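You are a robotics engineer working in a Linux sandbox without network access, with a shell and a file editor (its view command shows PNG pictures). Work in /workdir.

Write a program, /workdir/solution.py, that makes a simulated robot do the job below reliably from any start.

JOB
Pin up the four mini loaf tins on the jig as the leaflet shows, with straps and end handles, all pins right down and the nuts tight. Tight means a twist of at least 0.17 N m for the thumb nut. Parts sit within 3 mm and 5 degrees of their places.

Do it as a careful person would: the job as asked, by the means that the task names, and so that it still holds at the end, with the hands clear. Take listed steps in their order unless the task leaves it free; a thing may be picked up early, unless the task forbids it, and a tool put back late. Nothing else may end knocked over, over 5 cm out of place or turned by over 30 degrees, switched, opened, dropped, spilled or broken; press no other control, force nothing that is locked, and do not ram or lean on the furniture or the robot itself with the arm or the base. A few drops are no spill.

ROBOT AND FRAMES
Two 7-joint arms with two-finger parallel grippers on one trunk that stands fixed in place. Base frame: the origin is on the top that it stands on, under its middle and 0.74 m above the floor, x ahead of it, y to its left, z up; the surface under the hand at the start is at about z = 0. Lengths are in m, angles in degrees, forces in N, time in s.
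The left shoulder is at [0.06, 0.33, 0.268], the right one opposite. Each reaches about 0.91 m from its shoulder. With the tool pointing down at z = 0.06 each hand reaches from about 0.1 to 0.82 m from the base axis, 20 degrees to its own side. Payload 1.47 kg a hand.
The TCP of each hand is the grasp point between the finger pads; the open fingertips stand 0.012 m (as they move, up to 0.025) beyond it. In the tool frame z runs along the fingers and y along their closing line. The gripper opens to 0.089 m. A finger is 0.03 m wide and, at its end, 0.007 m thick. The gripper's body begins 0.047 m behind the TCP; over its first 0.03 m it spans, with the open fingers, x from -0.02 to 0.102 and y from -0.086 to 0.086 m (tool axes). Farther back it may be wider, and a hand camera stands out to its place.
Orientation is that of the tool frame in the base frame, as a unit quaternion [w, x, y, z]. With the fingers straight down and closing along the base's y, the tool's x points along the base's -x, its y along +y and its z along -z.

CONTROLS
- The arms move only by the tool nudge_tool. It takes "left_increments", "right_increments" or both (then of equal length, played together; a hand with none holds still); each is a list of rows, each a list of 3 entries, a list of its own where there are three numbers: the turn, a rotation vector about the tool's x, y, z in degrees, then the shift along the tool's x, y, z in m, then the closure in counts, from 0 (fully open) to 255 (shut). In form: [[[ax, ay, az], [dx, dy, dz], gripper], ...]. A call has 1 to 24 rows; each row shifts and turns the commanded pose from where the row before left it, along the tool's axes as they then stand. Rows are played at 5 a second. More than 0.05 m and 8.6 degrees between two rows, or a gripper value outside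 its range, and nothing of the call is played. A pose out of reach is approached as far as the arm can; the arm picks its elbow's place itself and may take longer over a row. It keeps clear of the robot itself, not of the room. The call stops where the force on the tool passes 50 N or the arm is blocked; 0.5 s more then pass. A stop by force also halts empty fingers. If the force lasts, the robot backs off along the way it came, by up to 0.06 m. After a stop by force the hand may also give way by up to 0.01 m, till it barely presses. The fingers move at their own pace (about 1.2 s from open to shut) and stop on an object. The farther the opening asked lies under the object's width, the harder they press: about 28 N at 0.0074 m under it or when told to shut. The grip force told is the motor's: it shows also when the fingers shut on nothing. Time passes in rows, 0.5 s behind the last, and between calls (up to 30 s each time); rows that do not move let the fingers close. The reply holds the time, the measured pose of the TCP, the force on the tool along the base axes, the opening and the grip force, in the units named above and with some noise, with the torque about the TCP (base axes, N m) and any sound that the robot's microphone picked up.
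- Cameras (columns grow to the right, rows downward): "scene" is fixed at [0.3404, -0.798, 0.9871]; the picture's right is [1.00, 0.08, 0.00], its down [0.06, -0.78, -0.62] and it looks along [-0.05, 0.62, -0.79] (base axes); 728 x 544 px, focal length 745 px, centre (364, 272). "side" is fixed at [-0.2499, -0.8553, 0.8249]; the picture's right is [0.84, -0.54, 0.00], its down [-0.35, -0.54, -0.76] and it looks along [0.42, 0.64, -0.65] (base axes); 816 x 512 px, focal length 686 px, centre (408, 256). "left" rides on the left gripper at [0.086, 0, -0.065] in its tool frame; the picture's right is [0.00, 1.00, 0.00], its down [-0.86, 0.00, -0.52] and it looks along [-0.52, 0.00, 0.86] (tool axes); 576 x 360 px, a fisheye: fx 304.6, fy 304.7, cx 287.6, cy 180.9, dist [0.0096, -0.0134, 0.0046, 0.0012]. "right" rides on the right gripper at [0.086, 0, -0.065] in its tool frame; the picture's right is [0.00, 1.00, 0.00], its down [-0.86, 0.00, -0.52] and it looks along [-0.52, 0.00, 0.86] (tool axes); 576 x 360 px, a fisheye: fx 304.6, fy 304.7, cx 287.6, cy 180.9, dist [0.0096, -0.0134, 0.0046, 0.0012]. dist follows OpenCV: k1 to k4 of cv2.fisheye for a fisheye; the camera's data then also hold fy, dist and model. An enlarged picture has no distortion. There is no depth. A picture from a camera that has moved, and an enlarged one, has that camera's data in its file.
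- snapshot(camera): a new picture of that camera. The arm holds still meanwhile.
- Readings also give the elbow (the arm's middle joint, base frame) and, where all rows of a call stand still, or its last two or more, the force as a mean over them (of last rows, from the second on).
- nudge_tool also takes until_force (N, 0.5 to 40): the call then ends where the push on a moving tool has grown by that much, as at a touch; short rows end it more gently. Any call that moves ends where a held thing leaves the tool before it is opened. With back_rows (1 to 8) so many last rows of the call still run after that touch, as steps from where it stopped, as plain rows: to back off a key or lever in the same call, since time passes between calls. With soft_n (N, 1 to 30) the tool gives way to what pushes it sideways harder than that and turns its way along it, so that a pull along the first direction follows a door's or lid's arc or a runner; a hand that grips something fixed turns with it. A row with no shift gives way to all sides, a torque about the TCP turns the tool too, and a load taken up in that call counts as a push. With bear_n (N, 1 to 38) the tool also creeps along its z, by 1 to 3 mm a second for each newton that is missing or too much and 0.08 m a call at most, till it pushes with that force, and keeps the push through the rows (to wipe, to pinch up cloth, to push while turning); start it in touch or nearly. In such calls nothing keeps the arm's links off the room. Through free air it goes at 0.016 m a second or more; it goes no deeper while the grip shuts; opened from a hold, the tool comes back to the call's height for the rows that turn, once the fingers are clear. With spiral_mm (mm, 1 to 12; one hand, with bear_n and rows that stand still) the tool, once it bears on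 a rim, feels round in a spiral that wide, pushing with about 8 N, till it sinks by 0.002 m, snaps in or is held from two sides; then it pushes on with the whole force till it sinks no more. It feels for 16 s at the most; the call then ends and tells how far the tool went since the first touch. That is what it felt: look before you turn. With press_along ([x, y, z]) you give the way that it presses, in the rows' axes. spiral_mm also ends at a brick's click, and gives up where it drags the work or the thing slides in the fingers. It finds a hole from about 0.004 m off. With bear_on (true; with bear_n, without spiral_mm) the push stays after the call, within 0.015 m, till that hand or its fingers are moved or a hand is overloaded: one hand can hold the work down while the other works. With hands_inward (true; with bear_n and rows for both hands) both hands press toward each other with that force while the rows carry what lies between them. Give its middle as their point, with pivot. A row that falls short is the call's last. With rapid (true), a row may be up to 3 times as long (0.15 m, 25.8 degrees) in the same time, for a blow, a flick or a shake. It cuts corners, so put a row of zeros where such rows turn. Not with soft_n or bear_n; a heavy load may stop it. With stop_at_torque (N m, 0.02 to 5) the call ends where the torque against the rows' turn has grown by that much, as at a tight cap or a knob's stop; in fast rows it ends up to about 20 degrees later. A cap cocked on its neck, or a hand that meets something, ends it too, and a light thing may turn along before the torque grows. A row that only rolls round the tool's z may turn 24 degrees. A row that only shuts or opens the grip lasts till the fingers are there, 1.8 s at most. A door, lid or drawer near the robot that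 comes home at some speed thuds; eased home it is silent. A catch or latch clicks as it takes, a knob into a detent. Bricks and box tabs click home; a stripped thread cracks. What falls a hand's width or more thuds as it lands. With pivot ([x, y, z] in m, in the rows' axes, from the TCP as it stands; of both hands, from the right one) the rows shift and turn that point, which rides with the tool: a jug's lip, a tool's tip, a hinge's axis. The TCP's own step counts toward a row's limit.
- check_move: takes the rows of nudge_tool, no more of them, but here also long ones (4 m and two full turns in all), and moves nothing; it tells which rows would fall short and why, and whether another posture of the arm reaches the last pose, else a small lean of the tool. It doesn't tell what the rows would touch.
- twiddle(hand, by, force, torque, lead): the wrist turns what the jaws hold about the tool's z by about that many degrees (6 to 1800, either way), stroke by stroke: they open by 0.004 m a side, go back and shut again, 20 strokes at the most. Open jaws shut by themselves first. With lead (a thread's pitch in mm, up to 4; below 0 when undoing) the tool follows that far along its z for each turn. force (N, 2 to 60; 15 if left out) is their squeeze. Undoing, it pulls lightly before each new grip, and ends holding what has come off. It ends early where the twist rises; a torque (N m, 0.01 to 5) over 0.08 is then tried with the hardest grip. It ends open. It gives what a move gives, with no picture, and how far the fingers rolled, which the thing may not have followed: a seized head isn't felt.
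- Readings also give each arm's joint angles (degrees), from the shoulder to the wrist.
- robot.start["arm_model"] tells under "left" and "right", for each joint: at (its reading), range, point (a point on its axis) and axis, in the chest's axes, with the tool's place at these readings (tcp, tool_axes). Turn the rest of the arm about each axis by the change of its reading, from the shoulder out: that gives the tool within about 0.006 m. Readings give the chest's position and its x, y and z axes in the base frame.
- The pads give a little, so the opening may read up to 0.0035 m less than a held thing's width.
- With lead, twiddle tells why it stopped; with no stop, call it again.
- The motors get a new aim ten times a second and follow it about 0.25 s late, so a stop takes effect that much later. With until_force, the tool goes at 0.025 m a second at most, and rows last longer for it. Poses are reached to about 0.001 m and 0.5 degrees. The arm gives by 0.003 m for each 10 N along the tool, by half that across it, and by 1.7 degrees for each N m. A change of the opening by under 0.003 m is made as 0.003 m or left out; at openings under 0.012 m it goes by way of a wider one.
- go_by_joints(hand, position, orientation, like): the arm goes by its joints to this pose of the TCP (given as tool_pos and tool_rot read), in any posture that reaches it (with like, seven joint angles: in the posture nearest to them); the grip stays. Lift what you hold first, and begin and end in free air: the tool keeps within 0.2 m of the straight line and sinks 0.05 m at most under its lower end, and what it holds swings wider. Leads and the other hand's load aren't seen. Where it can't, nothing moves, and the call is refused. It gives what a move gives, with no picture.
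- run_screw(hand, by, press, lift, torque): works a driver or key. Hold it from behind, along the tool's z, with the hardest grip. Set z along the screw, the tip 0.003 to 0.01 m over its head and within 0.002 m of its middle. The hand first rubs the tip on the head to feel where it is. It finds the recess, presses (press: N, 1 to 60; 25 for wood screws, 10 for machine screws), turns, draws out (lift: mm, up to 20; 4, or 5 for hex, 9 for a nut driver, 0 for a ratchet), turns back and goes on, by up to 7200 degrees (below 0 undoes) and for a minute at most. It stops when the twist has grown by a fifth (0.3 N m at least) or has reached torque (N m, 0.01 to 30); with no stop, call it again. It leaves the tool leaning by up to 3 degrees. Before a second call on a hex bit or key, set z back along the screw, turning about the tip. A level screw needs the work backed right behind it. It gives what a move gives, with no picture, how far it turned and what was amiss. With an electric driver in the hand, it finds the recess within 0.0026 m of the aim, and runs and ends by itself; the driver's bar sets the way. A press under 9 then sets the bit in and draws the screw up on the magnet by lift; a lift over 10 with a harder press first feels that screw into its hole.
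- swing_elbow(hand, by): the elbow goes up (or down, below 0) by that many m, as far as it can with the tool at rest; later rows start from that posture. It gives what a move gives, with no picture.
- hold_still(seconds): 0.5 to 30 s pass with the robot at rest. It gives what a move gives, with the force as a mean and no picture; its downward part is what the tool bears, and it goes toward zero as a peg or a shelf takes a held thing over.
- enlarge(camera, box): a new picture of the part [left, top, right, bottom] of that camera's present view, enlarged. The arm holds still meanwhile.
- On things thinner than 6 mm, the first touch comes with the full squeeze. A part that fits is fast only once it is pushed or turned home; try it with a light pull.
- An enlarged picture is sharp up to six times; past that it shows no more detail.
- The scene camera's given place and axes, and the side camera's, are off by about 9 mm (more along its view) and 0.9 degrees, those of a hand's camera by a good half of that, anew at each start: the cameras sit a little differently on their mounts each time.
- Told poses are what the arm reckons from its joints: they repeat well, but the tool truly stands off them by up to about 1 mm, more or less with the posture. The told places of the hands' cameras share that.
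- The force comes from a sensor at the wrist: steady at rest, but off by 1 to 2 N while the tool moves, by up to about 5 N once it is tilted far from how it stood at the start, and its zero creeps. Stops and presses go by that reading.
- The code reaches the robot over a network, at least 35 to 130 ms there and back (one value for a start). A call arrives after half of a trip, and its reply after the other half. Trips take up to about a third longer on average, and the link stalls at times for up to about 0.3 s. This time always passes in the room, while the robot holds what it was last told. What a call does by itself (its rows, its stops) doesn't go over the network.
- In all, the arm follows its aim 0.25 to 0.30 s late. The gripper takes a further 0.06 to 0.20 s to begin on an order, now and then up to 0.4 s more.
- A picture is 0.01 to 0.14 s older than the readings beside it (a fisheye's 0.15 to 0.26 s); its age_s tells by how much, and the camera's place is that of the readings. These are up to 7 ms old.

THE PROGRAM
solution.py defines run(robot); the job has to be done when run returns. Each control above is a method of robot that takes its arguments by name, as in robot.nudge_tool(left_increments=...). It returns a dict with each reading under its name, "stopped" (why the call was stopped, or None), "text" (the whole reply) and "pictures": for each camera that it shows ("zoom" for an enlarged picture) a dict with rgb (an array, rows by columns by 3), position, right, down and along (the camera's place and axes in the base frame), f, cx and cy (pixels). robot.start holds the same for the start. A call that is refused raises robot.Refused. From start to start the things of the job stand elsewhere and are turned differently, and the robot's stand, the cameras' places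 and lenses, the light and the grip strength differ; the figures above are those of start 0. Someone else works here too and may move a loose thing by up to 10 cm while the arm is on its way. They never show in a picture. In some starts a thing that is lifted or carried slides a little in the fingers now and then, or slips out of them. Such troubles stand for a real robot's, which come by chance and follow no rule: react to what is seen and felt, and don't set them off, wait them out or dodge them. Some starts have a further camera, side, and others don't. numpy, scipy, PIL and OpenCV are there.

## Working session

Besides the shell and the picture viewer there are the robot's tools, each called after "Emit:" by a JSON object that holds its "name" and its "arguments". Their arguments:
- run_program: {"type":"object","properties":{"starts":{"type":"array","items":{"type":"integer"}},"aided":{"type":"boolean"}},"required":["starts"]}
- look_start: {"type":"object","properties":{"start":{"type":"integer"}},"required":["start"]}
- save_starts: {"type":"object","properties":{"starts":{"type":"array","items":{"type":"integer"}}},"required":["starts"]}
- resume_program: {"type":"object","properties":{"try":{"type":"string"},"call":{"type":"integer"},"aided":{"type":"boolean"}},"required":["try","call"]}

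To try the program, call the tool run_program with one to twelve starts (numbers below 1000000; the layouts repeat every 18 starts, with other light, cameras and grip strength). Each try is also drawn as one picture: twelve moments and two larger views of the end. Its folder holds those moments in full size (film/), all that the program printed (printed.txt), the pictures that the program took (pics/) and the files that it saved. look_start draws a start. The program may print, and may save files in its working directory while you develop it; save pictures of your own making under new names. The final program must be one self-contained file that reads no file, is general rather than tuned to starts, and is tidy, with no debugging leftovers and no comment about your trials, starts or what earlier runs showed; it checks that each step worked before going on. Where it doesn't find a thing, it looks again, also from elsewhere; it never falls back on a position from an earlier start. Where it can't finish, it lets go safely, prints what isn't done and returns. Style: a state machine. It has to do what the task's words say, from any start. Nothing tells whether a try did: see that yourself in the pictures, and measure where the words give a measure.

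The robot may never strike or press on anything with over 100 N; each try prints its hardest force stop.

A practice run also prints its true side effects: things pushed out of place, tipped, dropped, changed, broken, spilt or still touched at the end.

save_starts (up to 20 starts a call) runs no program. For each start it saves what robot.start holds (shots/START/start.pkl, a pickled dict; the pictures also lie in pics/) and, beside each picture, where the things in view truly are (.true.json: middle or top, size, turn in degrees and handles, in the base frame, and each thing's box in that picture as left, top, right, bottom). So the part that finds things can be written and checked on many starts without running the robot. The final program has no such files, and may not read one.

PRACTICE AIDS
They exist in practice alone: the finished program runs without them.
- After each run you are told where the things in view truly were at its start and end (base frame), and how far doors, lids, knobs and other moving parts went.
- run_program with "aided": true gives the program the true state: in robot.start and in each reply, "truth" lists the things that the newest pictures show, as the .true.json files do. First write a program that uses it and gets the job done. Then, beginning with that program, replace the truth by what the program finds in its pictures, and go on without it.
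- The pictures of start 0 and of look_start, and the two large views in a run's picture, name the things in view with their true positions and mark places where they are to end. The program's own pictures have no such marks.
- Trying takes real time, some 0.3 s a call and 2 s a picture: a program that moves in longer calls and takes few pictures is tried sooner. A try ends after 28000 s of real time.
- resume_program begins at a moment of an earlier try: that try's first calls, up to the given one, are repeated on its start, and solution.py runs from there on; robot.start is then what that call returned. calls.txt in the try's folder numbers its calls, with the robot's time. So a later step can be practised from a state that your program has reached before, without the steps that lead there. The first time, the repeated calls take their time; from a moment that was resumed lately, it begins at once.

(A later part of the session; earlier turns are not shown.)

```bash
cd /workdir && wc -l src/*.py && cat src/10_geometry.py src/20_view.py src/25_arm.py
```

```text
   83 src/10_geometry.py
  198 src/20_view.py
   50 src/25_arm.py
  208 src/30_hand.py
   82 src/40_jig.py
  231 src/45_parts.py
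  180 src/50_seeing.py
  184 src/55_bench.py
  137 src/57_plans.py
  433 src/60_job.py
 1786 total
from collections import Counter
from dataclasses import dataclass
from itertools import islice, product

import cv2
import numpy as np
from scipy.optimize import least_squares
from scipy.spatial.transform import Rotation

# ---------------------------------------------------------------------------
# Geometry.  A pose is a 4x4 matrix; lengths are in metres, angles in degrees.
# ---------------------------------------------------------------------------


def wrap(angle, period=360.0):
    return (angle + period / 2) % period - period / 2


def pose(position=(0, 0, 0), turn=(0, 0, 0)):
    """A pose from a position and a rotation vector."""
    result = np.eye(4)
    result[:3, :3] = Rotation.from_rotvec(turn, degrees=True).as_matrix()
    result[:3, 3] = position
    return result


def flat(x, y, z=0.0, yaw=0.0):
    return pose((x, y, z), (0, 0, yaw))


def shifted(start, x=0.0, y=0.0, z=0.0):
    """The pose moved along the base's axes."""
    return pose((x, y, z)) @ start


def at_height(start, z):
    return shifted(start, z=z - start[2, 3])


def inverse(matrix):
    return np.linalg.inv(matrix)


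def apply(matrix, points):
    return np.asarray(points, float) @ matrix[:3, :3].T + matrix[:3, 3]


def turn_of(matrix):
    return Rotation.from_matrix(matrix[:3, :3]).as_rotvec(degrees=True)


def bearing(vector):
    return np.degrees(np.arctan2(vector[1], vector[0]))


def yaw_of(matrix):
    """Heading of a pose's x axis, read off its (nearly level) y axis."""
    return bearing(matrix[:3, 1]) - 90 * np.sign(matrix[2, 2])


def lean_of(matrix):
    """Angle between a pose's z axis and the vertical line."""
    return np.degrees(np.arccos(min(1.0, abs(matrix[2, 2]))))


def gap(a, b):
    """Level distance between two poses."""
    return np.linalg.norm(a[:2, 3] - b[:2, 3])


def fingers_down(position, facing, tilt=0.0):
    """A tool pose with the camera towards `facing`, raised by `tilt`."""
    return flat(*position, facing) @ pose(turn=(0, -tilt, 0)) @ pose(turn=(180, 0, 0))


def fingertip_reach(opening):
    """How far the fingertips stand beyond the TCP."""
    return np.interp(opening, [0, 0.015, 0.03, 0.045, 0.06, 0.075, 0.089],
                     [0.0245, 0.0254, 0.0252, 0.0238, 0.0212, 0.0175, 0.0125])


class Setback(Exception):
    """A step did not work; the state machine decides how to go on."""


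# ---------------------------------------------------------------------------
# Pictures and outline fitting
# ---------------------------------------------------------------------------

CAMERA_MOUNT = (pose((0.086, 0, -0.0648), (0, -31.13, 0)) @ pose(turn=(0, 0, 90)))


def colour_channels(rgb):
    """Log brightness, log red/green and log green/blue."""
    r, g, b = np.moveaxis(np.log(rgb.astype(np.float32) + 14), -1, 0)
    return np.stack([(r + g + b) / 3, r - g, g - b], -1)


def edge_field(channels, blur, floor):
    """Edge directions as doubled-angle vectors whose length saturates at 1."""
    smooth = cv2.GaussianBlur(channels * np.float32([1, 1.5, 1.5]), (0, 0), blur)
    dx = cv2.Sobel(smooth, cv2.CV_32F, 1, 0) / 8
    dy = cv2.Sobel(smooth, cv2.CV_32F, 0, 1) / 8
    xx, yy, xy = (dx * dx).sum(-1), (dy * dy).sum(-1), (dx * dy).sum(-1)
    return np.stack([xx - yy, 2 * xy], -1) / (xx + yy + floor ** 2)[..., None]


def lookup(image, pixels):
    """Bilinear samples of an image at pixels of any leading shape."""
    flat_pixels = pixels.reshape(-1, 2).astype(np.float32)
    count = len(flat_pixels)
    rows = np.zeros((-(-count // 2048) * 2048, 2), np.float32)
    rows[:count] = flat_pixels
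    values = cv2.remap(image, rows.reshape(-1, 2048, 2), None, cv2.INTER_LINEAR,
                       borderMode=cv2.BORDER_REPLICATE)
    return values.reshape(len(rows), -1)[:count].reshape(*pixels.shape[:-1], -1)


def project(lens, points):
    """Pixels of points that are given in the camera's own frame."""
    x, y, z = np.moveaxis(points, -1, 0)
    if lens.get("model") == "fisheye":
        radius = np.maximum(np.hypot(x, y), 1e-9)
        angle = np.arctan2(radius, z)
        scale = angle * np.polyval([*lens["dist"][::-1], 1], np.minimum(angle, 1.3) ** 2) / radius
    else:
        scale = 1 / np.maximum(z, 1e-4)
    return np.stack([lens["f"] * x * scale + lens["cx"],
                     lens.get("fy", lens["f"]) * y * scale + lens["cy"]], -1)


class View:
    """A hand camera's picture with the tool's pose and opening at that moment."""

    def __init__(self, picture, tool, mount, opening):
        self.lens = picture
        self.tool = tool
        self.opening = opening
        self.camera = tool @ mount
        self.channels = colour_channels(picture["rgb"])
        self._fields = {}

    @property
    def eye(self):
        return self.camera[:3, 3]

    def pixels(self, points):
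        return project(self.lens, (points - self.eye) @ self.camera[:3, :3])

    def shows(self, pixels, margin=2):
        rows, columns = self.channels.shape[:2]
        return ((pixels >= margin) & (pixels <= [columns - 1 - margin, rows - 1 - margin])).all(-1)

    def pixel_size(self, point):
        return np.linalg.norm(point - self.eye) / self.lens["f"]

    def colours(self, points):
        return lookup(self.channels, self.pixels(points))

    def field(self, blur):
        if blur not in self._fields:
            self._fields[blur] = edge_field(self.channels, blur, 0.022 / blur)
        return self._fields[blur]

    def plan(self, frame, half_x, half_y, step):
        """The picture redrawn on a pose's xy plane: colours, points, coverage."""
        x, y = np.meshgrid(np.arange(-half_x, half_x + step / 2, step),
                           np.arange(-half_y, half_y + step / 2, step))
        points = apply(frame, np.stack([x, y, np.zeros_like(x)], -1))
        pixels = self.pixels(points)
        return lookup(self.channels, pixels), points, self.shows(pixels)


def circle(x, y, z, radius, count=24, weight=1.0, start=0.0, sweep=360.0):
    """Outline samples: rows of point (3), tangent (3) and weight."""
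    a = np.radians(start + sweep * (np.arange(count) + 0.5) / count)
    one = np.ones(count)
    return np.stack([x + radius * np.cos(a), y + radius * np.sin(a), z * one,
                     -np.sin(a), np.cos(a), 0 * one, weight * one], -1)


def line(first, last, count=12, weight=0.3):
    first, last = np.array(first, float), np.array(last, float)
    points = first + np.linspace(0, 1, count)[:, None] * (last - first)
    tangent = (last - first) / np.linalg.norm(last - first)
    return np.hstack([points, np.tile([*tangent, weight], (count, 1))])


def trace(view, outline, places):
    """Pixels and unit normals of an outline at one pose or a stack of them."""
    axes = np.swapaxes(places[..., :3, :3], -1, -2)
    points = outline[:, :3] @ axes + places[..., None, :3, 3]
    pixels = view.pixels(points)
    along = view.pixels(points + 1e-4 * outline[:, 3:6] @ axes) - pixels
    along /= np.linalg.norm(along, axis=-1, keepdims=True) + 1e-12
    return pixels, along[..., ::-1] * [1, -1]


def support(view, outline, places, blur=1.2):
    """How well the picture's edges follow an outline, from about 0 to 1."""
    pixels, normals = trace(view, outline, places)
    nx, ny = normals[..., 0], normals[..., 1]
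    field = lookup(view.field(blur), pixels)
    agreement = field[..., 0] * (nx * nx - ny * ny) + field[..., 1] * 2 * nx * ny
    seen = view.shows(pixels)
    return (np.maximum(agreement, -0.3) * seen).sum(-1) / np.maximum(seen.sum(-1), 0.5 * len(outline))


def nearest_edges(view, pixels, normals, reach):
    """Offsets along the normals to the best edge within reach, and its strength."""
    steps = np.arange(-np.ceil(reach) - 2, np.ceil(reach) + 2.1, 0.5)
    across = pixels[:, None] + steps[:, None] * normals[:, None]
    along = normals[:, None, ::-1] * [1, -1]
    profile = sum(lookup(view.channels, across + k * along) for k in (-1, 0, 1)) / 3
    slope = np.linalg.norm((profile[:, 4:] - profile[:, :-4]) * [1, 1.5, 1.5], axis=-1)
    steps = steps[2:-2]
    peaks = (slope[:, 1:-1] >= slope[:, :-2]) & (slope[:, 1:-1] >= slope[:, 2:])
    strength = slope[:, 1:-1] ** 2 / (slope[:, 1:-1] ** 2 + 0.1 ** 2)
    merit = peaks * strength * np.exp(-0.5 * (steps[1:-1] / reach) ** 2)
    best = merit.argmax(1)
    rows = np.arange(len(pixels))
    before, top, after = (slope[rows, best + k] for k in range(3))
    fine = np.clip(0.5 * (before - after) / (before - 2 * top + after - 1e-9), -0.5, 0.5)
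    return steps[best + 1] + 0.5 * fine, merit[rows, best] * view.shows(pixels)


def fit(view, outline, place, spread, reach, prior=None):
    """Refines a pose until the outline lies on the picture's edges.

    spread: how far the pose may be from `prior` (three lengths, three angles,
    in its own axes).  reach: how far from the outline edges are sought.
    """
    prior = place if prior is None else prior
    spread = np.maximum(spread, 1e-7)
    relative = inverse(prior) @ place
    state = np.r_[relative[:3, 3], turn_of(relative)] / spread

    def placed(values):
        return prior @ pose(values[:3] * spread[:3], values[3:] * spread[3:])

    reach = max(reach / view.pixel_size(apply(place, outline[:, :3].mean(0))), 1.5)
    for _ in range(7):
        pixels, normals = trace(view, outline, placed(state))
        offsets, strength = nearest_edges(view, pixels, normals, reach)
        slopes = np.stack([((view.pixels(apply(placed(state + 1e-3 * unit), outline[:, :3])) - pixels)
                            * normals).sum(-1) / 1e-3 for unit in np.eye(6)], -1)
        change = np.zeros(6)
        for _ in range(4):
            misfit = (offsets - slopes @ change) / (0.4 * reach)
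            weights = outline[:, 6] * strength / (1 + misfit ** 2)
            change = np.linalg.solve(slopes.T * weights @ slopes + np.eye(6),
                                     slopes.T * weights @ offsets - state)
        state = state + change
        reach = max(0.65 * reach, 1.5)
    return placed(state)


def shifts(reach, step):
    """A square grid of level shifts, as poses."""
    steps = np.arange(-reach, reach + step / 2, step)
    grid = np.tile(np.eye(4), (len(steps) ** 2, 1, 1))
    grid[:, 0, 3], grid[:, 1, 3] = (a.ravel() for a in np.meshgrid(steps, steps))
    return grid


def locate(view, outline, place, reach, turn=0.0):
    """Finds an outline near an expected pose in its plane: (pose, support)."""
    size = view.pixel_size(apply(place, outline[:, :3].mean(0)))
    step = max(size, reach / 20)
    tries = place @ shifts(reach, step)
    best = tries[support(view, outline, tries, 1.2 if step < 1.6 * size else 2.4).argmax()]
    found = fit(view, outline, best, (0.003, 0.003, 0, 0, 0, turn), max(1.5 * step, 0.0005))
    return found, support(view, outline, found)


def peaks(response, least, window):
    """Rows and columns of a map's local maxima, the strongest first."""
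    tops = (response >= cv2.dilate(response, np.ones((window, window)))) & (response > least)
    rows, columns = np.nonzero(tops)
    order = np.argsort(-response[rows, columns])
    return list(zip(rows[order], columns[order]))


# ---------------------------------------------------------------------------
# Where an arm's links go
# ---------------------------------------------------------------------------


class Arm:
    def __init__(self, start, side):
        model = start["arm_model"][side]
        chest = np.array(start["chest position"])
        self.zero = np.array(model["at"])
        self.limits = np.array(model["range"])
        self.points = np.array(model["point"]) + chest
        self.axes = np.array(model["axis"])
        self.tool = pose(model["tcp"] + chest)
        self.tool[:3, :3] = np.transpose(model["tool_axes"])

    def forward(self, angles):
        """A point on each joint's axis, the axes, and the tool's pose."""
        turns = Rotation.from_rotvec(self.axes * (angles - self.zero)[:, None], degrees=True)
        chain, points, axes = np.eye(4), [], []
        for turn, point, axis in zip(turns.as_matrix(), self.points, self.axes):
            points.append(apply(chain, point))
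            axes.append(chain[:3, :3] @ axis)
            link = np.eye(4)
            link[:3, :3], link[:3, 3] = turn, point - turn @ point
            chain = chain @ link
        return np.array(points), np.array(axes), chain @ self.tool

    def follow(self, angles, tools):
        """The postures along tool poses; the arm moves its joints as little as it can."""
        angles, postures = np.array(angles), []
        for goal in tools:
            for _ in range(2):
                points, axes, tool = self.forward(angles)
                slopes = np.vstack([np.cross(axes, tool[:3, 3] - points).T, axes.T])
                error = np.r_[goal[:3, 3] - tool[:3, 3], np.radians(turn_of(goal @ inverse(tool)))]
                angles = angles + np.degrees(
                    slopes.T @ np.linalg.solve(slopes @ slopes.T + 1e-4 * np.eye(6), error))
            postures.append(angles)
        return np.array(postures)

    def balls(self, angles):
        """Balls (x, y, z, radius) round the forearm, which bulges outward."""
        points, axes, _ = self.forward(angles)
        elbow, wrist, out = points[3], points[5], axes[3] * np.sign(points[0, 1])
        return np.array([(*elbow + 0.095 * out, 0.048), (*elbow - 0.02 * out, 0.06),
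                         (*wrist + 0.27 * axes[4] * np.sign(axes[4] @ (elbow - wrist)) + 0.08 * out, 0.048),
                         (*wrist + 0.065 * axes[5] * np.sign(points[0, 1]), 0.042), (*wrist, 0.075)])
```

```bash
cd /workdir && cat src/30_hand.py src/40_jig.py
```

```text
# ---------------------------------------------------------------------------
# One arm with its gripper and camera
# ---------------------------------------------------------------------------

OPEN = 0.089
WRIST = (0, 0, -0.25)


class Hand:
    def __init__(self, robot, side):
        self.robot = robot
        self.side = side
        self.reading = robot.start
        self.lens = robot.start["pictures"][side]
        self.arm = Arm(robot.start, side)
        self.shoulder = self.arm.points[0, :2]
        self.mount = CAMERA_MOUNT
        self.jig = None
        self.closure = self.counts(self.read("width"))
        self.adopt()

    # -- readings ------------------------------------------------------------

    def read(self, name):
        return self.reading[f"{self.side}_{name}"]

    def measured(self):
        w, x, y, z = self.read("tool_rot")
        return pose(self.read("tool_pos"), Rotation.from_quat([x, y, z, w]).as_rotvec(degrees=True))

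    def radius(self, place):
        return np.linalg.norm(place[:2, 3] - self.shoulder)

    def heading(self, place):
        return bearing(place[:2, 3] - self.shoulder)

    def twist(self, tool):
        """Roughly the last joint's angle that a tool pose needs."""
        return wrap(yaw_of(tool) - self.heading(tool))

    def twist_now(self):
        joint = self.read("joint angles")[6] * (1 if self.side == "left" else -1)
        return joint + wrap(self.twist(self.aim) - joint)

    # -- paths ---------------------------------------------------------------

    def path(self, stops, step, turn_step, start=None):
        """Poses through the stops, in steps of at most these sizes."""
        poses = []
        start, twist = (self.aim, self.twist_now()) if start is None else (start, self.twist(start))
        for goal in stops:
            turn = wrap(yaw_of(goal) - yaw_of(start))
            swing = wrap(self.heading(goal) - self.heading(start))
            if abs(twist + turn - swing) > 180 and abs(turn) + abs(swing) > 25:
                turn -= 360 * np.sign(twist + turn - swing)
            twist += turn - swing
            poses += self.leg(start, goal, turn, step, turn_step)
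            start = goal
        return poses or [start]

    def leg(self, start, goal, turn, step, turn_step):
        """The wrist goes straight, but round the arm's own foot."""
        axes = pose(turn=turn_of(start))
        lean = turn_of(inverse(flat(0, 0, 0, turn) @ axes) @ goal)
        first, last = (apply(end, WRIST)[:2] - self.shoulder for end in (start, goal))
        least = min(np.linalg.norm(first), np.linalg.norm(last), 0.27)

        def between(share):
            tool = flat(0, 0, 0, share * turn) @ axes @ pose(turn=share * lean)
            wrist = first + share * (last - first)
            wrist *= max(1, least / np.linalg.norm(wrist))
            return shifted(tool, *(self.shoulder + wrist - apply(tool, WRIST)[:2]),
                           start[2, 3] + share * (goal[2, 3] - start[2, 3]))

        track = np.array([between(share)[:3, 3] for share in np.linspace(0, 1, 9)])
        length = 8 * np.linalg.norm(np.diff(track, axis=0), axis=1).max()
        count = int(np.ceil(max(length / step, (abs(turn) + np.linalg.norm(lean)) / turn_step) - 1e-6))
        return [between((k + 1) / count) for k in range(count)]

    def rows(self, poses):
        steps = [inverse(a) @ b for a, b in zip([self.aim] + poses, poses)]
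        return [[turn_of(s).tolist(), s[:3, 3].tolist(), self.closure] for s in steps]

    def reaches(self, stops):
        """Asks the robot whether the arm gets through these poses."""
        for coarseness in (1, 1.5, 2.2):
            poses = self.path(stops, 0.12 * coarseness, 50 * coarseness)
            if len(poses) <= 24:
                try:
                    reply = self.robot.check_move(**{f"{self.side}_increments": self.rows(poses)})
                except self.robot.Refused:
                    return False
                return "fall short" not in reply["text"]
        return False

    # -- moves ---------------------------------------------------------------

    def play(self, poses, **options):
        """Plays poses as rows and keeps track of the commanded pose; returns
        why the robot stopped, or None."""
        for first in range(0, len(poses), 24):
            batch, start = poses[first:first + 24], self.aim
            self.reading = self.robot.nudge_tool(
                **{f"{self.side}_increments": self.rows(batch)}, **options)
            stopped, measured = self.reading["stopped"], self.measured()
            way = batch[-1][:3, 3] - start[:3, 3]
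            if stopped and "row's line" in stopped and np.linalg.norm(way[:2]) < 0.003:
                share = np.clip((measured[2, 3] - start[2, 3]) / (way[2] + 1e-9), 0, 1)
                self.aim = at_height(batch[min(int(share * len(batch)), len(batch) - 1)], measured[2, 3])
            elif stopped or "bear_n" in options or "soft_n" in options:
                self.adopt()
            else:
                self.aim = batch[-1]
            if stopped:
                return stopped
        return None

    def adopt(self):
        """Takes the measured pose for the commanded one until a free move tells better."""
        self.aim, self.samples = self.measured(), 0

    def move(self, *stops, step=0.04, settle=0):
        """A move through free air."""
        poses = self.path(stops, step, 8.0)
        stopped = self.play(poses + poses[-1:] * settle)
        error = inverse(self.aim) @ self.measured()
        miss = max(np.linalg.norm(error[:3, 3]) / 0.004, np.linalg.norm(turn_of(error)) / 2)
        if stopped or miss > (1 if self.samples else 3):
            self.adopt()
            raise Setback(f"the {self.side} arm did not get there ({stopped or 'out of reach'})")
        # The joints move in small steps; averaging finds the commanded pose.
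        self.samples = min(self.samples + 1, 5)
        self.aim = self.aim @ pose(error[:3, 3] / self.samples, turn_of(error) / self.samples)

    def raise_elbow(self):
        """Brings the elbow back over the line from the shoulder to the wrist."""
        points = self.arm.forward(np.array(self.read("joint angles")))[0]
        line_of_arm = points[5, :2] - self.shoulder
        across = np.array([-line_of_arm[1], line_of_arm[0]]) / np.linalg.norm(line_of_arm)
        if abs((points[3, :2] - self.shoulder) @ across) > 0.04:
            try:
                self.reading = self.robot.swing_elbow(hand=self.side, by=0.2)
            except self.robot.Refused:
                pass

    def feel(self, goal, force, step=0.003):
        """Moves straight until a touch; returns how far short of the goal it ended."""
        self.play(self.path([goal], step, 2.0), until_force=force)
        return np.linalg.norm(goal[:3, 3] - self.aim[:3, 3])

    def bear(self, force, rows, way=(), **options):
        """Presses straight down with a steady force, at rest and then along a way."""
        self.play([self.aim] * rows + list(way), bear_n=force,
                  press_along=(-self.aim[2, :3]).tolist(), **options)

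    def twiddle(self, torque):
        """Turns a nut on, stroke by stroke; returns whether it got tight."""
        try:
            self.reading = self.robot.twiddle(hand=self.side, by=1800, lead=1.0, torque=torque, force=15)
        except self.robot.Refused:
            self.reading = self.robot.hold_still(seconds=0.5)
        self.closure = self.counts(self.read("width"))
        self.adopt()
        return "rose to the torque" in (self.reading["stopped"] or "")

    # -- fingers -------------------------------------------------------------

    @staticmethod
    def counts(opening):
        return int(np.clip(round((0.0892 - opening) / 0.000352), 0, 255))

    def open_to(self, opening):
        if self.closure != self.counts(opening):
            self.closure = self.counts(opening)
            self.play([self.aim])

    def shut(self):
        self.closure = 255
        self.play([self.aim])

    def holds(self, width):
        return self.closure == 255 and abs(self.read("width") - width) < min(0.6 * width, 0.002 + 0.05 * width)

    def is_empty(self):
        return self.closure < 255 or self.read("width") < 0.001

    # -- camera --------------------------------------------------------------

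    def view_of(self, picture):
        axes = np.eye(4)
        axes[:3, :3] = np.stack([picture["right"], picture["down"], picture["along"]], -1)
        tool = pose(self.read("tool_pos"), turn_of(axes @ inverse(CAMERA_MOUNT)))
        return View(picture, tool, self.mount, self.read("width"))

    def snapshot(self):
        return self.view_of(self.robot.snapshot(camera=self.side)["pictures"][self.side])

    def look(self, points, margin=12):
        """An enlarged picture that takes in the given points."""
        pixels = project(self.lens, apply(inverse(self.measured() @ self.mount), points))
        size = np.array(self.lens["rgb"].shape[1::-1])
        low, high = np.clip(pixels.min(0) - margin, 0, size), np.clip(pixels.max(0) + margin, 0, size)
        side = np.minimum(max(*(high - low), 100), size)
        corner = np.clip((low + high - side) / 2, 0, size - side)
        box = [int(v) for v in (*corner, *(corner + side))]
        return self.view_of(self.robot.enlarge(camera=self.side, box=box)["pictures"]["zoom"])


# ---------------------------------------------------------------------------
# The jig.  Its frame lies on the bench under its middle: x across it, away
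# from the robot, y along it.
# ---------------------------------------------------------------------------

FORMER_TOP = 0.057
FORMERS = (-0.117, -0.039, 0.039, 0.117)
ROWS = (-0.032, 0.032)
STUDS = (-0.176, 0.176)
FORMER_HOLES = np.array([(x, y, FORMER_TOP) for y in FORMERS for x in ROWS])
FORMER_HOLE_RADIUS = 0.0028


def spot_jig(view):
    """The jig's rough pose from its row of bright wooden blocks: (pose, match)."""
    step = 0.004
    x, y = np.meshgrid(np.arange(-0.06, 0.061, step), np.arange(-0.2, 0.201, step))
    pattern = np.zeros(x.shape, np.float32)
    for middle, half in [(f, 0.019) for f in FORMERS] + [(s, 0.013) for s in STUDS]:
        pattern[(abs(y - middle) <= half) & (abs(x) <= 0.047)] = 1
    pattern = cv2.GaussianBlur(pattern, (0, 0), 1)
    best = None, -1
    for yaw in range(-90, 90, 2):
        colours, points, seen = view.plan(flat(*view.eye[:2], FORMER_TOP, yaw), 0.6, 0.6, step)
        glow = np.exp(colours[..., 0] / 2) * (colours[..., 1] + colours[..., 2])
        glow = np.where(seen, glow, np.median(glow[seen])).astype(np.float32)
        match = cv2.matchTemplate(glow, pattern, cv2.TM_CCOEFF_NORMED)
        match[cv2.matchTemplate(np.float32(seen), np.ones_like(pattern), cv2.TM_CCORR)
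              < 0.9 * pattern.size] = 0
        row, column = np.unravel_index(match.argmax(), match.shape)
        if match[row, column] > best[1]:
            middle = points[row + pattern.shape[0] // 2, column + pattern.shape[1] // 2]
            best = flat(*middle[:2], 0, yaw), match[row, column]
    return best


def sight_former_holes(view, jig, reach):
    """The formers' holes in a picture, as (place on the jig, pixel) pairs."""
    sightings = []
    for hole in FORMER_HOLES:
        point = apply(jig, hole)
        if view.shows(view.pixels(point), 8) and clear_of_fingers(view, point):
            place, score = locate(view, circle(0, 0, 0, FORMER_HOLE_RADIUS), pose(point), reach)
            if score > 0.7:
                sightings.append((hole, view.pixels(place[:3, 3])))
    return sightings


def clear_of_fingers(view, points):
    """Whether the lines of sight to points pass the fingers."""
    eye, opening = apply(inverse(view.tool), view.eye), view.opening
    rays = apply(inverse(view.tool), points) - eye
    x, y, z = np.moveaxis(eye + np.linspace(0.3, 1, 30).reshape(-1, *[1] * rays.ndim) * rays, -1, 0)
    tip = fingertip_reach(opening)
    thickness = 0.009 + np.clip(tip - 0.02 - z, 0, 0.03)
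    return ~((abs(x) < 0.017) & (z < tip + 0.001)
             & (abs(y) > opening / 2 - 0.001) & (abs(y) < opening / 2 + thickness)).any(0)


def solve_mount(shots, jig):
    """The camera's true mount and the jig's pose from sightings of its holes:
    (mount, jig, typical misfit)."""
    spread = np.array([0.006] * 3 + [0.8] * 3 + [0.03, 0.03, 0.001, 5])

    def unpack(values):
        v = values * spread
        return pose(v[:3]) @ CAMERA_MOUNT @ pose(turn=v[3:6]), jig @ flat(*v[6:])

    def misfits(values):
        mount, place = unpack(values)
        result = []
        for view, sightings in shots:
            holes, pixels = (np.array(column) for column in zip(*sightings))
            points = apply(inverse(view.tool @ mount) @ place, holes)
            result.append(((project(view.lens, points) - pixels) * points[:, 2:] / view.lens["f"]).ravel())
        return np.concatenate(result)

    solution = least_squares(lambda v: np.r_[misfits(v) / 0.0002, v], np.zeros(10),
                             loss="soft_l1", f_scale=2.0)
    return (*unpack(solution.x), np.sqrt(np.mean(misfits(solution.x) ** 2)))
```

```bash
cd /workdir && cat src/45_parts.py src/50_seeing.py
```

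```text
# ---------------------------------------------------------------------------
# The parts.  A part's frame has z up, as it sits on the jig, from the face that
# it rests on there; x runs along a flat part's length.
# ---------------------------------------------------------------------------

FINGER_HALF_WIDTH = 0.015
FINGERTIP = 0.025


@dataclass(eq=False)
class Kind:
    name: str
    half: tuple             # half length and half width of its top face
    top: float              # height of that face
    tint: tuple             # the mix of colour channels that sets it off from wood
    rest: float             # its height where it is laid out
    supply: tuple           # where on the bench, from the jig, the search begins
    opening: float          # of the fingers that go round it
    width: float            # of the fingers that hold it
    hover: float            # distance from which it is looked at before the grip
    depth: float            # how far it goes down into or over its seat
    cruise: float           # height at which it is carried over the bench

    def lowest(self, place):
        return apply(place, self.hull)[:, 2].min()

    def highest(self, place):
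        return apply(place, self.hull)[:, 2].max()

    def sunk(self, place):
        """Whether it stands with a shank in a hole."""
        return place[2, 2] > 0.95 and self.hull[:, 2].min() < 0

    def footing(self, place):
        """The height of what a part in this pose rests on."""
        return place[2, 3] if self.sunk(place) else self.lowest(place)

    def on_table(self, lean):
        attitude = pose(turn=(0, lean, 0))
        return shifted(attitude, z=-self.lowest(attitude))

    def centre(self, place):
        return apply(place, self.middle)


@dataclass(eq=False)
class Flat(Kind):
    """A part made of sheet."""
    period: int             # turn after which it looks the same
    outline: np.ndarray     # edges seen from above; those of weight 1 tell it apart
    tips: list              # where the fingertips may go, the best first
    tilts: tuple            # how the fingers may lean
    leans: list             # (roll, pitch) with which it may lie against things

    def __post_init__(self):
        self.middle = (0, 0, min(self.top, 0.042))
        self.hull = np.array([(u * self.half[0], v * self.half[1], z) for u in np.linspace(-1, 1, 5)
                              for v in (-1, 1) for z in (0, self.outline[:, 2].max())])

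    def edges(self, place, eye, held):
        return self.outline

    def distance(self, points):
        x, y, z = points.T
        return np.maximum(np.maximum(abs(x) - self.half[0], abs(y) - self.half[1]) - 0.06 * self.top,
                          z - self.hull[:, 2].max())

    def overlap(self, a, b):
        return (abs((inverse(a) @ b)[:2, 3]) < 1.7 * np.array(self.half)).all()

    def attitudes(self, yaw, astray):
        return [flat(0, 0, 0, yaw + turn) @ pose(turn=(*lean, 0)) for turn in range(0, self.period, 180)
                for lean in [(0, 0)] + self.leans * astray]

    def spread(self, place, loose):
        return np.array([0.003, 0.003, 0.004 * loose, 5 * loose, 5 * loose, 3])

    def grips(self, part, level):
        """(effort, the part's pose, the tool's pose in its frame) for each way to take it."""
        for x, y, z in self.tips:
            z = max(z, level + 0.0003 - part[2, 3])
            for facing in (0, 180):
                for tilt in self.tilts:
                    tip = (x, y, z + 0.008 * abs(np.sin(np.radians(tilt))))
                    yield (abs(tilt) / 60 + 30 * abs(x), part,
                           fingers_down(tip, facing, tilt) @ pose((0, 0, -FINGERTIP)))


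@dataclass(eq=False)
class Round(Kind):
    """A turned part with a head."""
    profile: list           # cylinders (low, high, radius), the head first
    bore: float             # radius of a hole along its axis, or 0
    bite: float             # how far the fingertips go past the head's middle
    socket: tuple           # height and radius of the hole that shows its seat
    lying: float            # its lean when it lies on its side

    period = 45

    def __post_init__(self):
        self.middle = (0, 0, np.mean(self.profile[0][:2]))
        self.hull = np.vstack([circle(0, 0, z, radius, 8, start=-22.5)[:, :3]
                               for low, high, radius in self.profile for z in (low, high)])

    def edges(self, place, eye, held):
        """The rims and flanks that show from an eye point."""
        eye = apply(inverse(place), eye)
        profile = [part for part in self.profile if held or part[0] >= 0 or not self.sunk(place)]
        side = np.cross((0, 0, 1), eye) / np.hypot(*eye[:2])
        slant = np.hypot(*eye[:2]) / np.linalg.norm(eye)
        edges = []
        for index, (low, high, radius) in enumerate(profile):
            weight = (1, 0.5, 0.6, 0.6)[index]
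            edges += [line(flank + (0, 0, low + 0.001), flank + (0, 0, high - 0.001),
                           round(slant * (high - low) / 0.0012), weight)
                      for flank in (radius * side, -radius * side)]
            edges += [circle(0, 0, z, radius, 28, weight) for z in (low, high) if radius > 0.003]
        edges = np.vstack(edges)
        edges = edges[self.passing(edges[:, :3], eye, profile) > -0.0003]
        if self.bore and slant < 0.9:
            edges = np.vstack([edges, circle(0, 0, self.top * (eye[2] > 0), self.bore, 20, 0.9)])
        return edges

    def distance(self, points, profile=None):
        radial, z = np.hypot(points[..., 0], points[..., 1]), points[..., 2]
        return np.min([np.max([radial - radius, low - z, z - high], 0)
                       for low, high, radius in profile or self.profile], 0)

    def passing(self, points, eye, profile):
        """How closely the lines of sight through points pass the part."""
        along = np.linspace(-0.04, 0.04, 81)[:, None, None] * eye / np.linalg.norm(eye)
        return self.distance(points + along, profile).min(0)

    def overlap(self, a, b):
        return np.linalg.norm((self.centre(a) - self.centre(b))[:2]) < 1.55 * self.half[0]

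    def attitudes(self, yaw, astray):
        others = [pose(turn=(0, 180, 0))] + [flat(0, 0, 0, turn) @ pose(turn=(0, lean, 0))
                                             for turn in range(0, 360, 15) for lean in {90, self.lying}]
        return [np.eye(4)] + others * astray

    def spread(self, place, loose):
        height = 0.003 * loose
        if abs(place[2, 2]) > 0.95:
            return np.array([0.003, 0.003, height, 5 * loose, 5 * loose, 0])
        return np.array([height, 0.003, 0.003, 8, 12 * loose, 0])

    def grips(self, part, level):
        """(effort, the part's pose, the tool's pose in its frame) for each way to take it.
        A part that must be stood up is taken aslant, in a corner of the pads."""
        centre, upright = self.centre(part), part[2, 2] > 0.95
        if abs(part[2, 2]) > 0.95:
            facings = range(0, 360, 45)
        else:
            facings = bearing(part[:3, 2]) + np.array([0, 180])
        room = centre[2] - self.footing(part) - 0.0007
        bite = self.bite if upright else 0.0045
        holds = [(0, 0), (15, None), (-15, None)]
        if not upright:
            holds += [(0, -0.009), (0, 0.009), (35, None), (45, None), (55, None)]
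        for facing in facings:
            for tilt, aside in holds:
                if aside is None:
                    sine, cosine = abs(np.sin(np.radians(tilt))), np.cos(np.radians(tilt))
                    aside = np.sign(tilt) * np.clip(FINGER_HALF_WIDTH - (room - bite * cosine) / sine, 0, 0.0115)
                tool = fingers_down(centre, facing, tilt) @ pose((aside, 0, bite - FINGERTIP))
                frame = part @ flat(0, 0, 0, bearing(tool[:3, 1] @ part[:3, :3]) - 90)
                yield abs(tilt) / 60 + 20 * abs(aside), frame, inverse(frame) @ tool


def holes(places, z, radius):
    return np.vstack([circle(x, 0, z, radius) for x in places])


def long_edge(half_x, y, z, count=12):
    return line((0.004 - half_x, y, z), (half_x - 0.004, y, z), count, 0.05)


def end_edges(half_x, low_y, high_y, z):
    return np.vstack([line((x, low_y + 0.004, z), (x, high_y - 0.004, z), 6, 0.05)
                      for x in (-half_x, half_x)])


def leans(rolls, pitches):
    return ([(sign * roll, 0) for roll in rolls for sign in (-1, 1)]
            + [(0, sign * pitch) for pitch in pitches for sign in (-1, 1)])


GREY = (0, -1, -1)

TIN = Flat(
    "tin", half=(0.051, 0.023), top=0.042, tint=GREY, rest=0.0, supply=(-0.03, 0.3),
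    opening=0.068, width=0.05, hover=0.07, depth=0.04, cruise=0.05, period=180,
    outline=np.vstack([holes(ROWS, 0.042, 0.0024), end_edges(0.051, -0.023, 0.023, 0.041),
                       long_edge(0.051, -0.023, 0.041), long_edge(0.051, 0.023, 0.041)]),
    tips=[(x, 0, 0.021) for x in (0, 0.025, -0.025)], tilts=(0, 15, -15, 30, -30),
    leans=leans((15, 30), (10, 20, 30)))
STRAP = Flat(
    "strap", half=(0.189, 0.01), top=0.0025, tint=GREY, rest=0.0142, supply=(0.14, 0),
    opening=0.034, width=0.02, hover=0.06, depth=0.021, cruise=0.03, period=180,
    outline=np.vstack([holes(FORMERS, 0.0025, 0.0024), holes(STUDS, 0.0025, 0.0033),
                       end_edges(0.189, -0.01, 0.01, 0.0025),
                       long_edge(0.189, -0.01, 0.0025, 48), long_edge(0.189, 0.01, 0.0025, 48)]),
    tips=[(0, 0, -0.0027)], tilts=(0,), leans=leans((), (3,)))
PIN = Round(
    "pin", half=(0.007, 0.007), top=0.02, tint=(0, 1, -0.3), rest=0.025, supply=(-0.04, -0.29),
    opening=0.024, width=0.0137, hover=0.04, depth=0.02, cruise=0.053,
    profile=[(0.0072, 0.0198, 0.0064), (0.0002, 0.0072, 0.0063), (-0.0165, 0, 0.0019), (-0.02, -0.0165, 0.001)],
    bore=0, bite=0.008, socket=(0.0, 0.0024), lying=90)
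HANDLE = Flat(                          # its lip stands on the +y side
    "end handle", half=(0.048, 0.016), top=0.0025, tint=GREY, rest=0.0, supply=(0.15, -0.3),
    opening=0.016, width=0.0023, hover=0.06, depth=0.018, cruise=0.04, period=360,
    outline=np.vstack([holes(ROWS, 0.0025, 0.0033), end_edges(0.048, -0.013, 0.019, 0.0025),
                       long_edge(0.048, -0.013, 0.0025), long_edge(0.041, 0.0178, 0.017)]),
    tips=[(0, 0.0178, 0.006)], tilts=(0, 15, -15), leans=leans((15, 30), (10, 20)))
NUT = Round(
    "thumb nut", half=(0.013, 0.013), top=0.027, tint=(0, -1, 1), rest=0.004, supply=(-0.04, -0.33),
    opening=0.038, width=0.0247, hover=0.04, depth=0.009, cruise=0.04,
    profile=[(0.0163, 0.0267, 0.0123), (0, 0.0163, 0.0075)],
    bore=0.0032, bite=0.0027, socket=(-0.006, 0.0033), lying=73)

# The leaflet's steps: each part with its seat on the jig.
STEPS = ([(TIN, flat(0, y, 0.018)) for y in FORMERS]
         + [(STRAP, flat(x, 0, 0.06, 90)) for x in ROWS]
         + [(PIN, flat(x, y, 0.0625)) for y in FORMERS for x in ROWS]
         + [(HANDLE, flat(0, y, 0.0625, 0 if y > 0 else 180)) for y in STUDS]
         + [(NUT, flat(x, y, 0.071)) for y in STUDS for x in ROWS])
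NUT_TRAVEL = 0.0063     # from set on to tight
NUT_TORQUE = 0.25


# ---------------------------------------------------------------------------
# Seeing the parts
# ---------------------------------------------------------------------------


def in_sight(view, kind, place, held=False):
    """The samples of a part's outline that the picture shows past the fingers."""
    outline = kind.edges(place, view.eye, held)
    points = apply(place, outline[:, :3])
    return outline[view.shows(view.pixels(points), 4) & clear_of_fingers(view, points)]


def colouring(view, kind, place):
    """How well a turned part's colour fills its outline and ends there, from 0 to 1."""
    grid = shifts(0.021, 0.0015)[:, :3, 3]
    points = kind.centre(place) + grid @ view.camera[:3, :3].T
    points = points[view.shows(view.pixels(points)) & clear_of_fingers(view, points)]
    distance = kind.passing(*(apply(inverse(place), p) for p in (points, view.eye)), kind.profile[:2])
    tint = view.colours(points) @ kind.tint
    inside, ring = tint[distance < -0.0007], tint[(distance > 0.0012) & (distance < 0.004)]
    if min(len(inside), len(ring)) < 10:
        return 0.0
    high, low = np.median(inside), np.median(ring)
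    agreement = np.mean(inside > low + 0.3 * (high - low)) - np.mean(ring > low + 0.6 * (high - low))
    return max(agreement, 0) * np.clip((high - low) / 0.25, 0, 1)


def likeness(view, kind, place, held=False):
    """Support for a part: each group of its edges must show."""
    outline = in_sight(view, kind, place, held)
    weights, counts = np.unique(outline[:, 6], return_counts=True)
    if counts[weights == 1].sum() < 14:
        return 0.0
    blur = 1.2 * np.clip(round(0.0003 / view.pixel_size(place[:3, 3])), 1, 3)
    scores = [support(view, outline[outline[:, 6] == weight], place, blur) for weight in weights[counts >= 6]]
    score = min(np.mean(scores), 1.25 * min(scores))
    if isinstance(kind, Round) and not held:
        return np.sqrt(max(score, 0)) * colouring(view, kind, place)
    return score


def glimpses(view, kind, astray):
    """Rough middles and headings of the patches that have a part's colour and size.
    A flat part that is astray may lie on its like, where only its edges show."""
    square = isinstance(kind, Flat)
    step, margin = (0.003 if square else 0.002), 0.008
    height = (0.012 if astray else kind.rest) + kind.middle[2]
    above = view.eye[2] - height
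    middle = view.eye[:2] + 0.5 * above * view.camera[:2, 2] / max(-view.camera[2, 2], 0.5)
    reach = np.clip(1.3 * above, 0.2, 0.42)
    colours, points, seen = view.plan(flat(*middle, height), reach, reach, step)
    tint = colours @ np.float32(kind.tint)
    tint = np.clip(np.where(seen, tint - np.median(tint[seen]), 0), -0.1, 0.6).astype(np.float32)
    field = np.float32(edge_field(colours, 0.7, 0.03) * seen[..., None])
    count = int((np.hypot(*kind.half) + margin) / step)
    x, y = np.meshgrid(*[np.arange(-count, count + 1) * step] * 2)
    yaws = np.arange(0, 180, np.degrees(0.008 / kind.half[0])) if square else [0.0]

    def mean(image, mask):
        return cv2.filter2D(image, -1, np.float32(mask / mask.sum()))

    by_colour, by_edges = [], []
    for yaw in yaws:
        u, v, _ = np.moveaxis(apply(flat(0, 0, 0, -yaw), np.stack([x, y, 0 * x], -1)), -1, 0)
        ends, sides = abs(u) - kind.half[0], abs(v) - kind.half[1]
        outside = np.maximum(ends, sides) if square else np.hypot(u, v) - kind.half[0]
        masks = outside <= 0, (outside > 0) & (outside <= margin)
        on_face, on_rim = (mean(tint, mask) for mask in masks)
        variance = sum(mean(tint ** 2, mask) for mask in masks) / 2 - (on_face + on_rim) ** 2 / 4
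        by_colour.append((on_face - on_rim) / 2 / np.sqrt(np.maximum(variance, 0) + 0.05 ** 2))
        if square and astray:
            along = field @ np.float32([np.cos(np.radians(2 * yaw)), np.sin(np.radians(2 * yaw))])
            rim = abs(outside) < 0.6 * step
            by_edges.append(np.min([mean(along, rim & (ends > sides))]
                                   + [mean(-along, rim & (ends < sides) & (v * side > 0)) for side in (-1, 1)], 0))
    return [(points[row, column], yaws[matches[:, row, column].argmax()])
            for matches, most in ((np.array(by_colour), 24), (np.array(by_edges), 8)) if len(matches)
            for row, column in peaks(matches.max(0), 0.4, 2 * int(kind.half[1] / step) + 1)[:most]]


def resting_poses(view, kind, point, yaw, bench, astray):
    """The poses in which a part might rest with its middle seen at a point: as
    it is laid out or, if parts are astray, any way up on whatever is there."""
    poses = []
    for attitude in kind.attitudes(yaw, astray):
        for level in bench.levels if astray else [kind.rest]:
            middle = kind.centre(attitude)
            height = level + middle[2] - kind.footing(attitude)
            seen = point + (view.eye - point) * (height - point[2]) / (view.eye[2] - point[2])
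            place = pose(seen - middle) @ attitude
            on_its_block = kind is PIN and level == kind.rest and lean_of(place) < 10
            if not astray or (kind.sunk(place) == on_its_block and bench.bears(apply(place, kind.hull), level)):
                poses.append(place)
    return poses


def pin_down(view, kind, starts, reach, loose=False):
    """A resting part's exact pose near one of the expected ones: (pose, likeness).
    Where two poses fit alike, the plainer one wins."""
    size = view.pixel_size(starts[0][:3, 3])
    step = max(1.3 * size, reach / (5 if len(starts) > 2 else 9))
    blur = 1.2 * np.clip(round(step / size), 1, 4)
    arcs = np.arange(-int(reach / step), int(reach / step) + 1) * step if isinstance(kind, Flat) else [0]
    leads = []
    for start in starts:
        outline = in_sight(view, kind, start)
        if len(outline) >= 20:
            tries = np.vstack([shifts(reach, step) @ start @ flat(0, 0, 0, np.degrees(arc / kind.half[0]))
                               for arc in arcs])
            scores = support(view, outline[::1 + len(outline) // 70], tries, blur)
            leads.append((scores.max(), tries[scores.argmax()]))
    best = starts[0], 0.0
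    for _, lead in sorted(leads, key=lambda entry: -entry[0])[:8]:
        oddness = 0.03 * loose * (lead[2, 2] < 0.999)
        for freedom in range(1 + loose):
            outline = in_sight(view, kind, lead)
            if len(outline) >= 20:
                lead = fit(view, outline, lead, kind.spread(lead, freedom), max(1.2 * step, 0.0007))
                score = likeness(view, kind, lead) - oddness - 0.07 * freedom
                best = max(best, (lead, score), key=lambda entry: entry[1])
    return best


def spot(view, kind, bench, closer=None):
    """The loose parts of a kind that a picture shows.  Parts that are astray are
    made out in enlarged pictures, which `closer` takes."""
    astray = closer is not None
    seated = [(bench.jig @ seat, 1.0) for other, seat in bench.filled if other is kind]
    found = list(seated)
    for point, yaw in glimpses(view, kind, astray):
        pixel = view.pixels(point)
        known = any(np.linalg.norm(view.pixels(kind.centre(place)) - pixel) * view.pixel_size(point) < kind.half[1]
                    for place, score in found if score > 0.85)
        if not known and view.shows(pixel, 12) and bench.in_range(point):
            start, = resting_poses(view, kind, point, yaw, bench, False)
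            if not astray:
                found.append(pin_down(view, kind, [start], 0.008))
            elif isinstance(kind, Flat) or colouring(view, kind, start) > 0.3:
                starts = resting_poses(view, kind, point, yaw, bench, True) or [start]
                found.append(pin_down(closer(start, 0.028), kind, starts, 0.008, True))
    parts = []
    for place, score in sorted(found, key=lambda entry: -entry[1]):
        if score > 0.64 and not any(kind.overlap(other, place) for other in parts):
            parts.append(place)
    return parts[len(seated):]


def in_grip(view, kind, expected):
    """A held part's pose, which may have slid between the pads: (pose, likeness)."""

    def fitted(start):
        outline = in_sight(view, kind, start, True)
        if len(outline) < 20:
            return start, 0.0
        spread = (0.002, 0.0007, 0.002, 1, 2, 0.7 * isinstance(kind, Flat))
        found = fit(view, outline, start, spread, 0.0012, expected)
        return found, likeness(view, kind, found, True)

    near, outline = fitted(expected), in_sight(view, kind, expected, True)
    if near[1] > 0.85 or len(outline) < 20:
        return near
    slides = np.array([expected @ pose((x, y, z), (0, pitch, 0))
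                       for x in np.arange(-0.012, 0.0121, 0.001) for y in (-0.001, 0, 0.001)
                       for z in np.arange(-0.009, 0.0091, 0.003) for pitch in range(-12, 13, 4)])
    far = fitted(slides[support(view, outline[::2], slides, 2.4).argmax()])
    return far if far[1] > near[1] + 0.05 else near


def sight_socket(view, kind, seat):
    """The seat shifted onto the hole that a pin or a nut goes to, where that shows."""
    height, radius = kind.socket
    hole = shifted(seat, z=height)
    sight = view.eye - hole[:3, 3]
    if sight[2] < 0.5 * np.linalg.norm(sight):
        return seat
    hole = flat(*hole[:3, 3], bearing(sight))
    found, score = locate(view, circle(0, 0, 0, radius, 24, 1, -110, 220), hole, 0.002)
    return shifted(seat, *(found - hole)[:2, 3]) if score > 0.6 and gap(found, hole) < 0.0025 else seat
```

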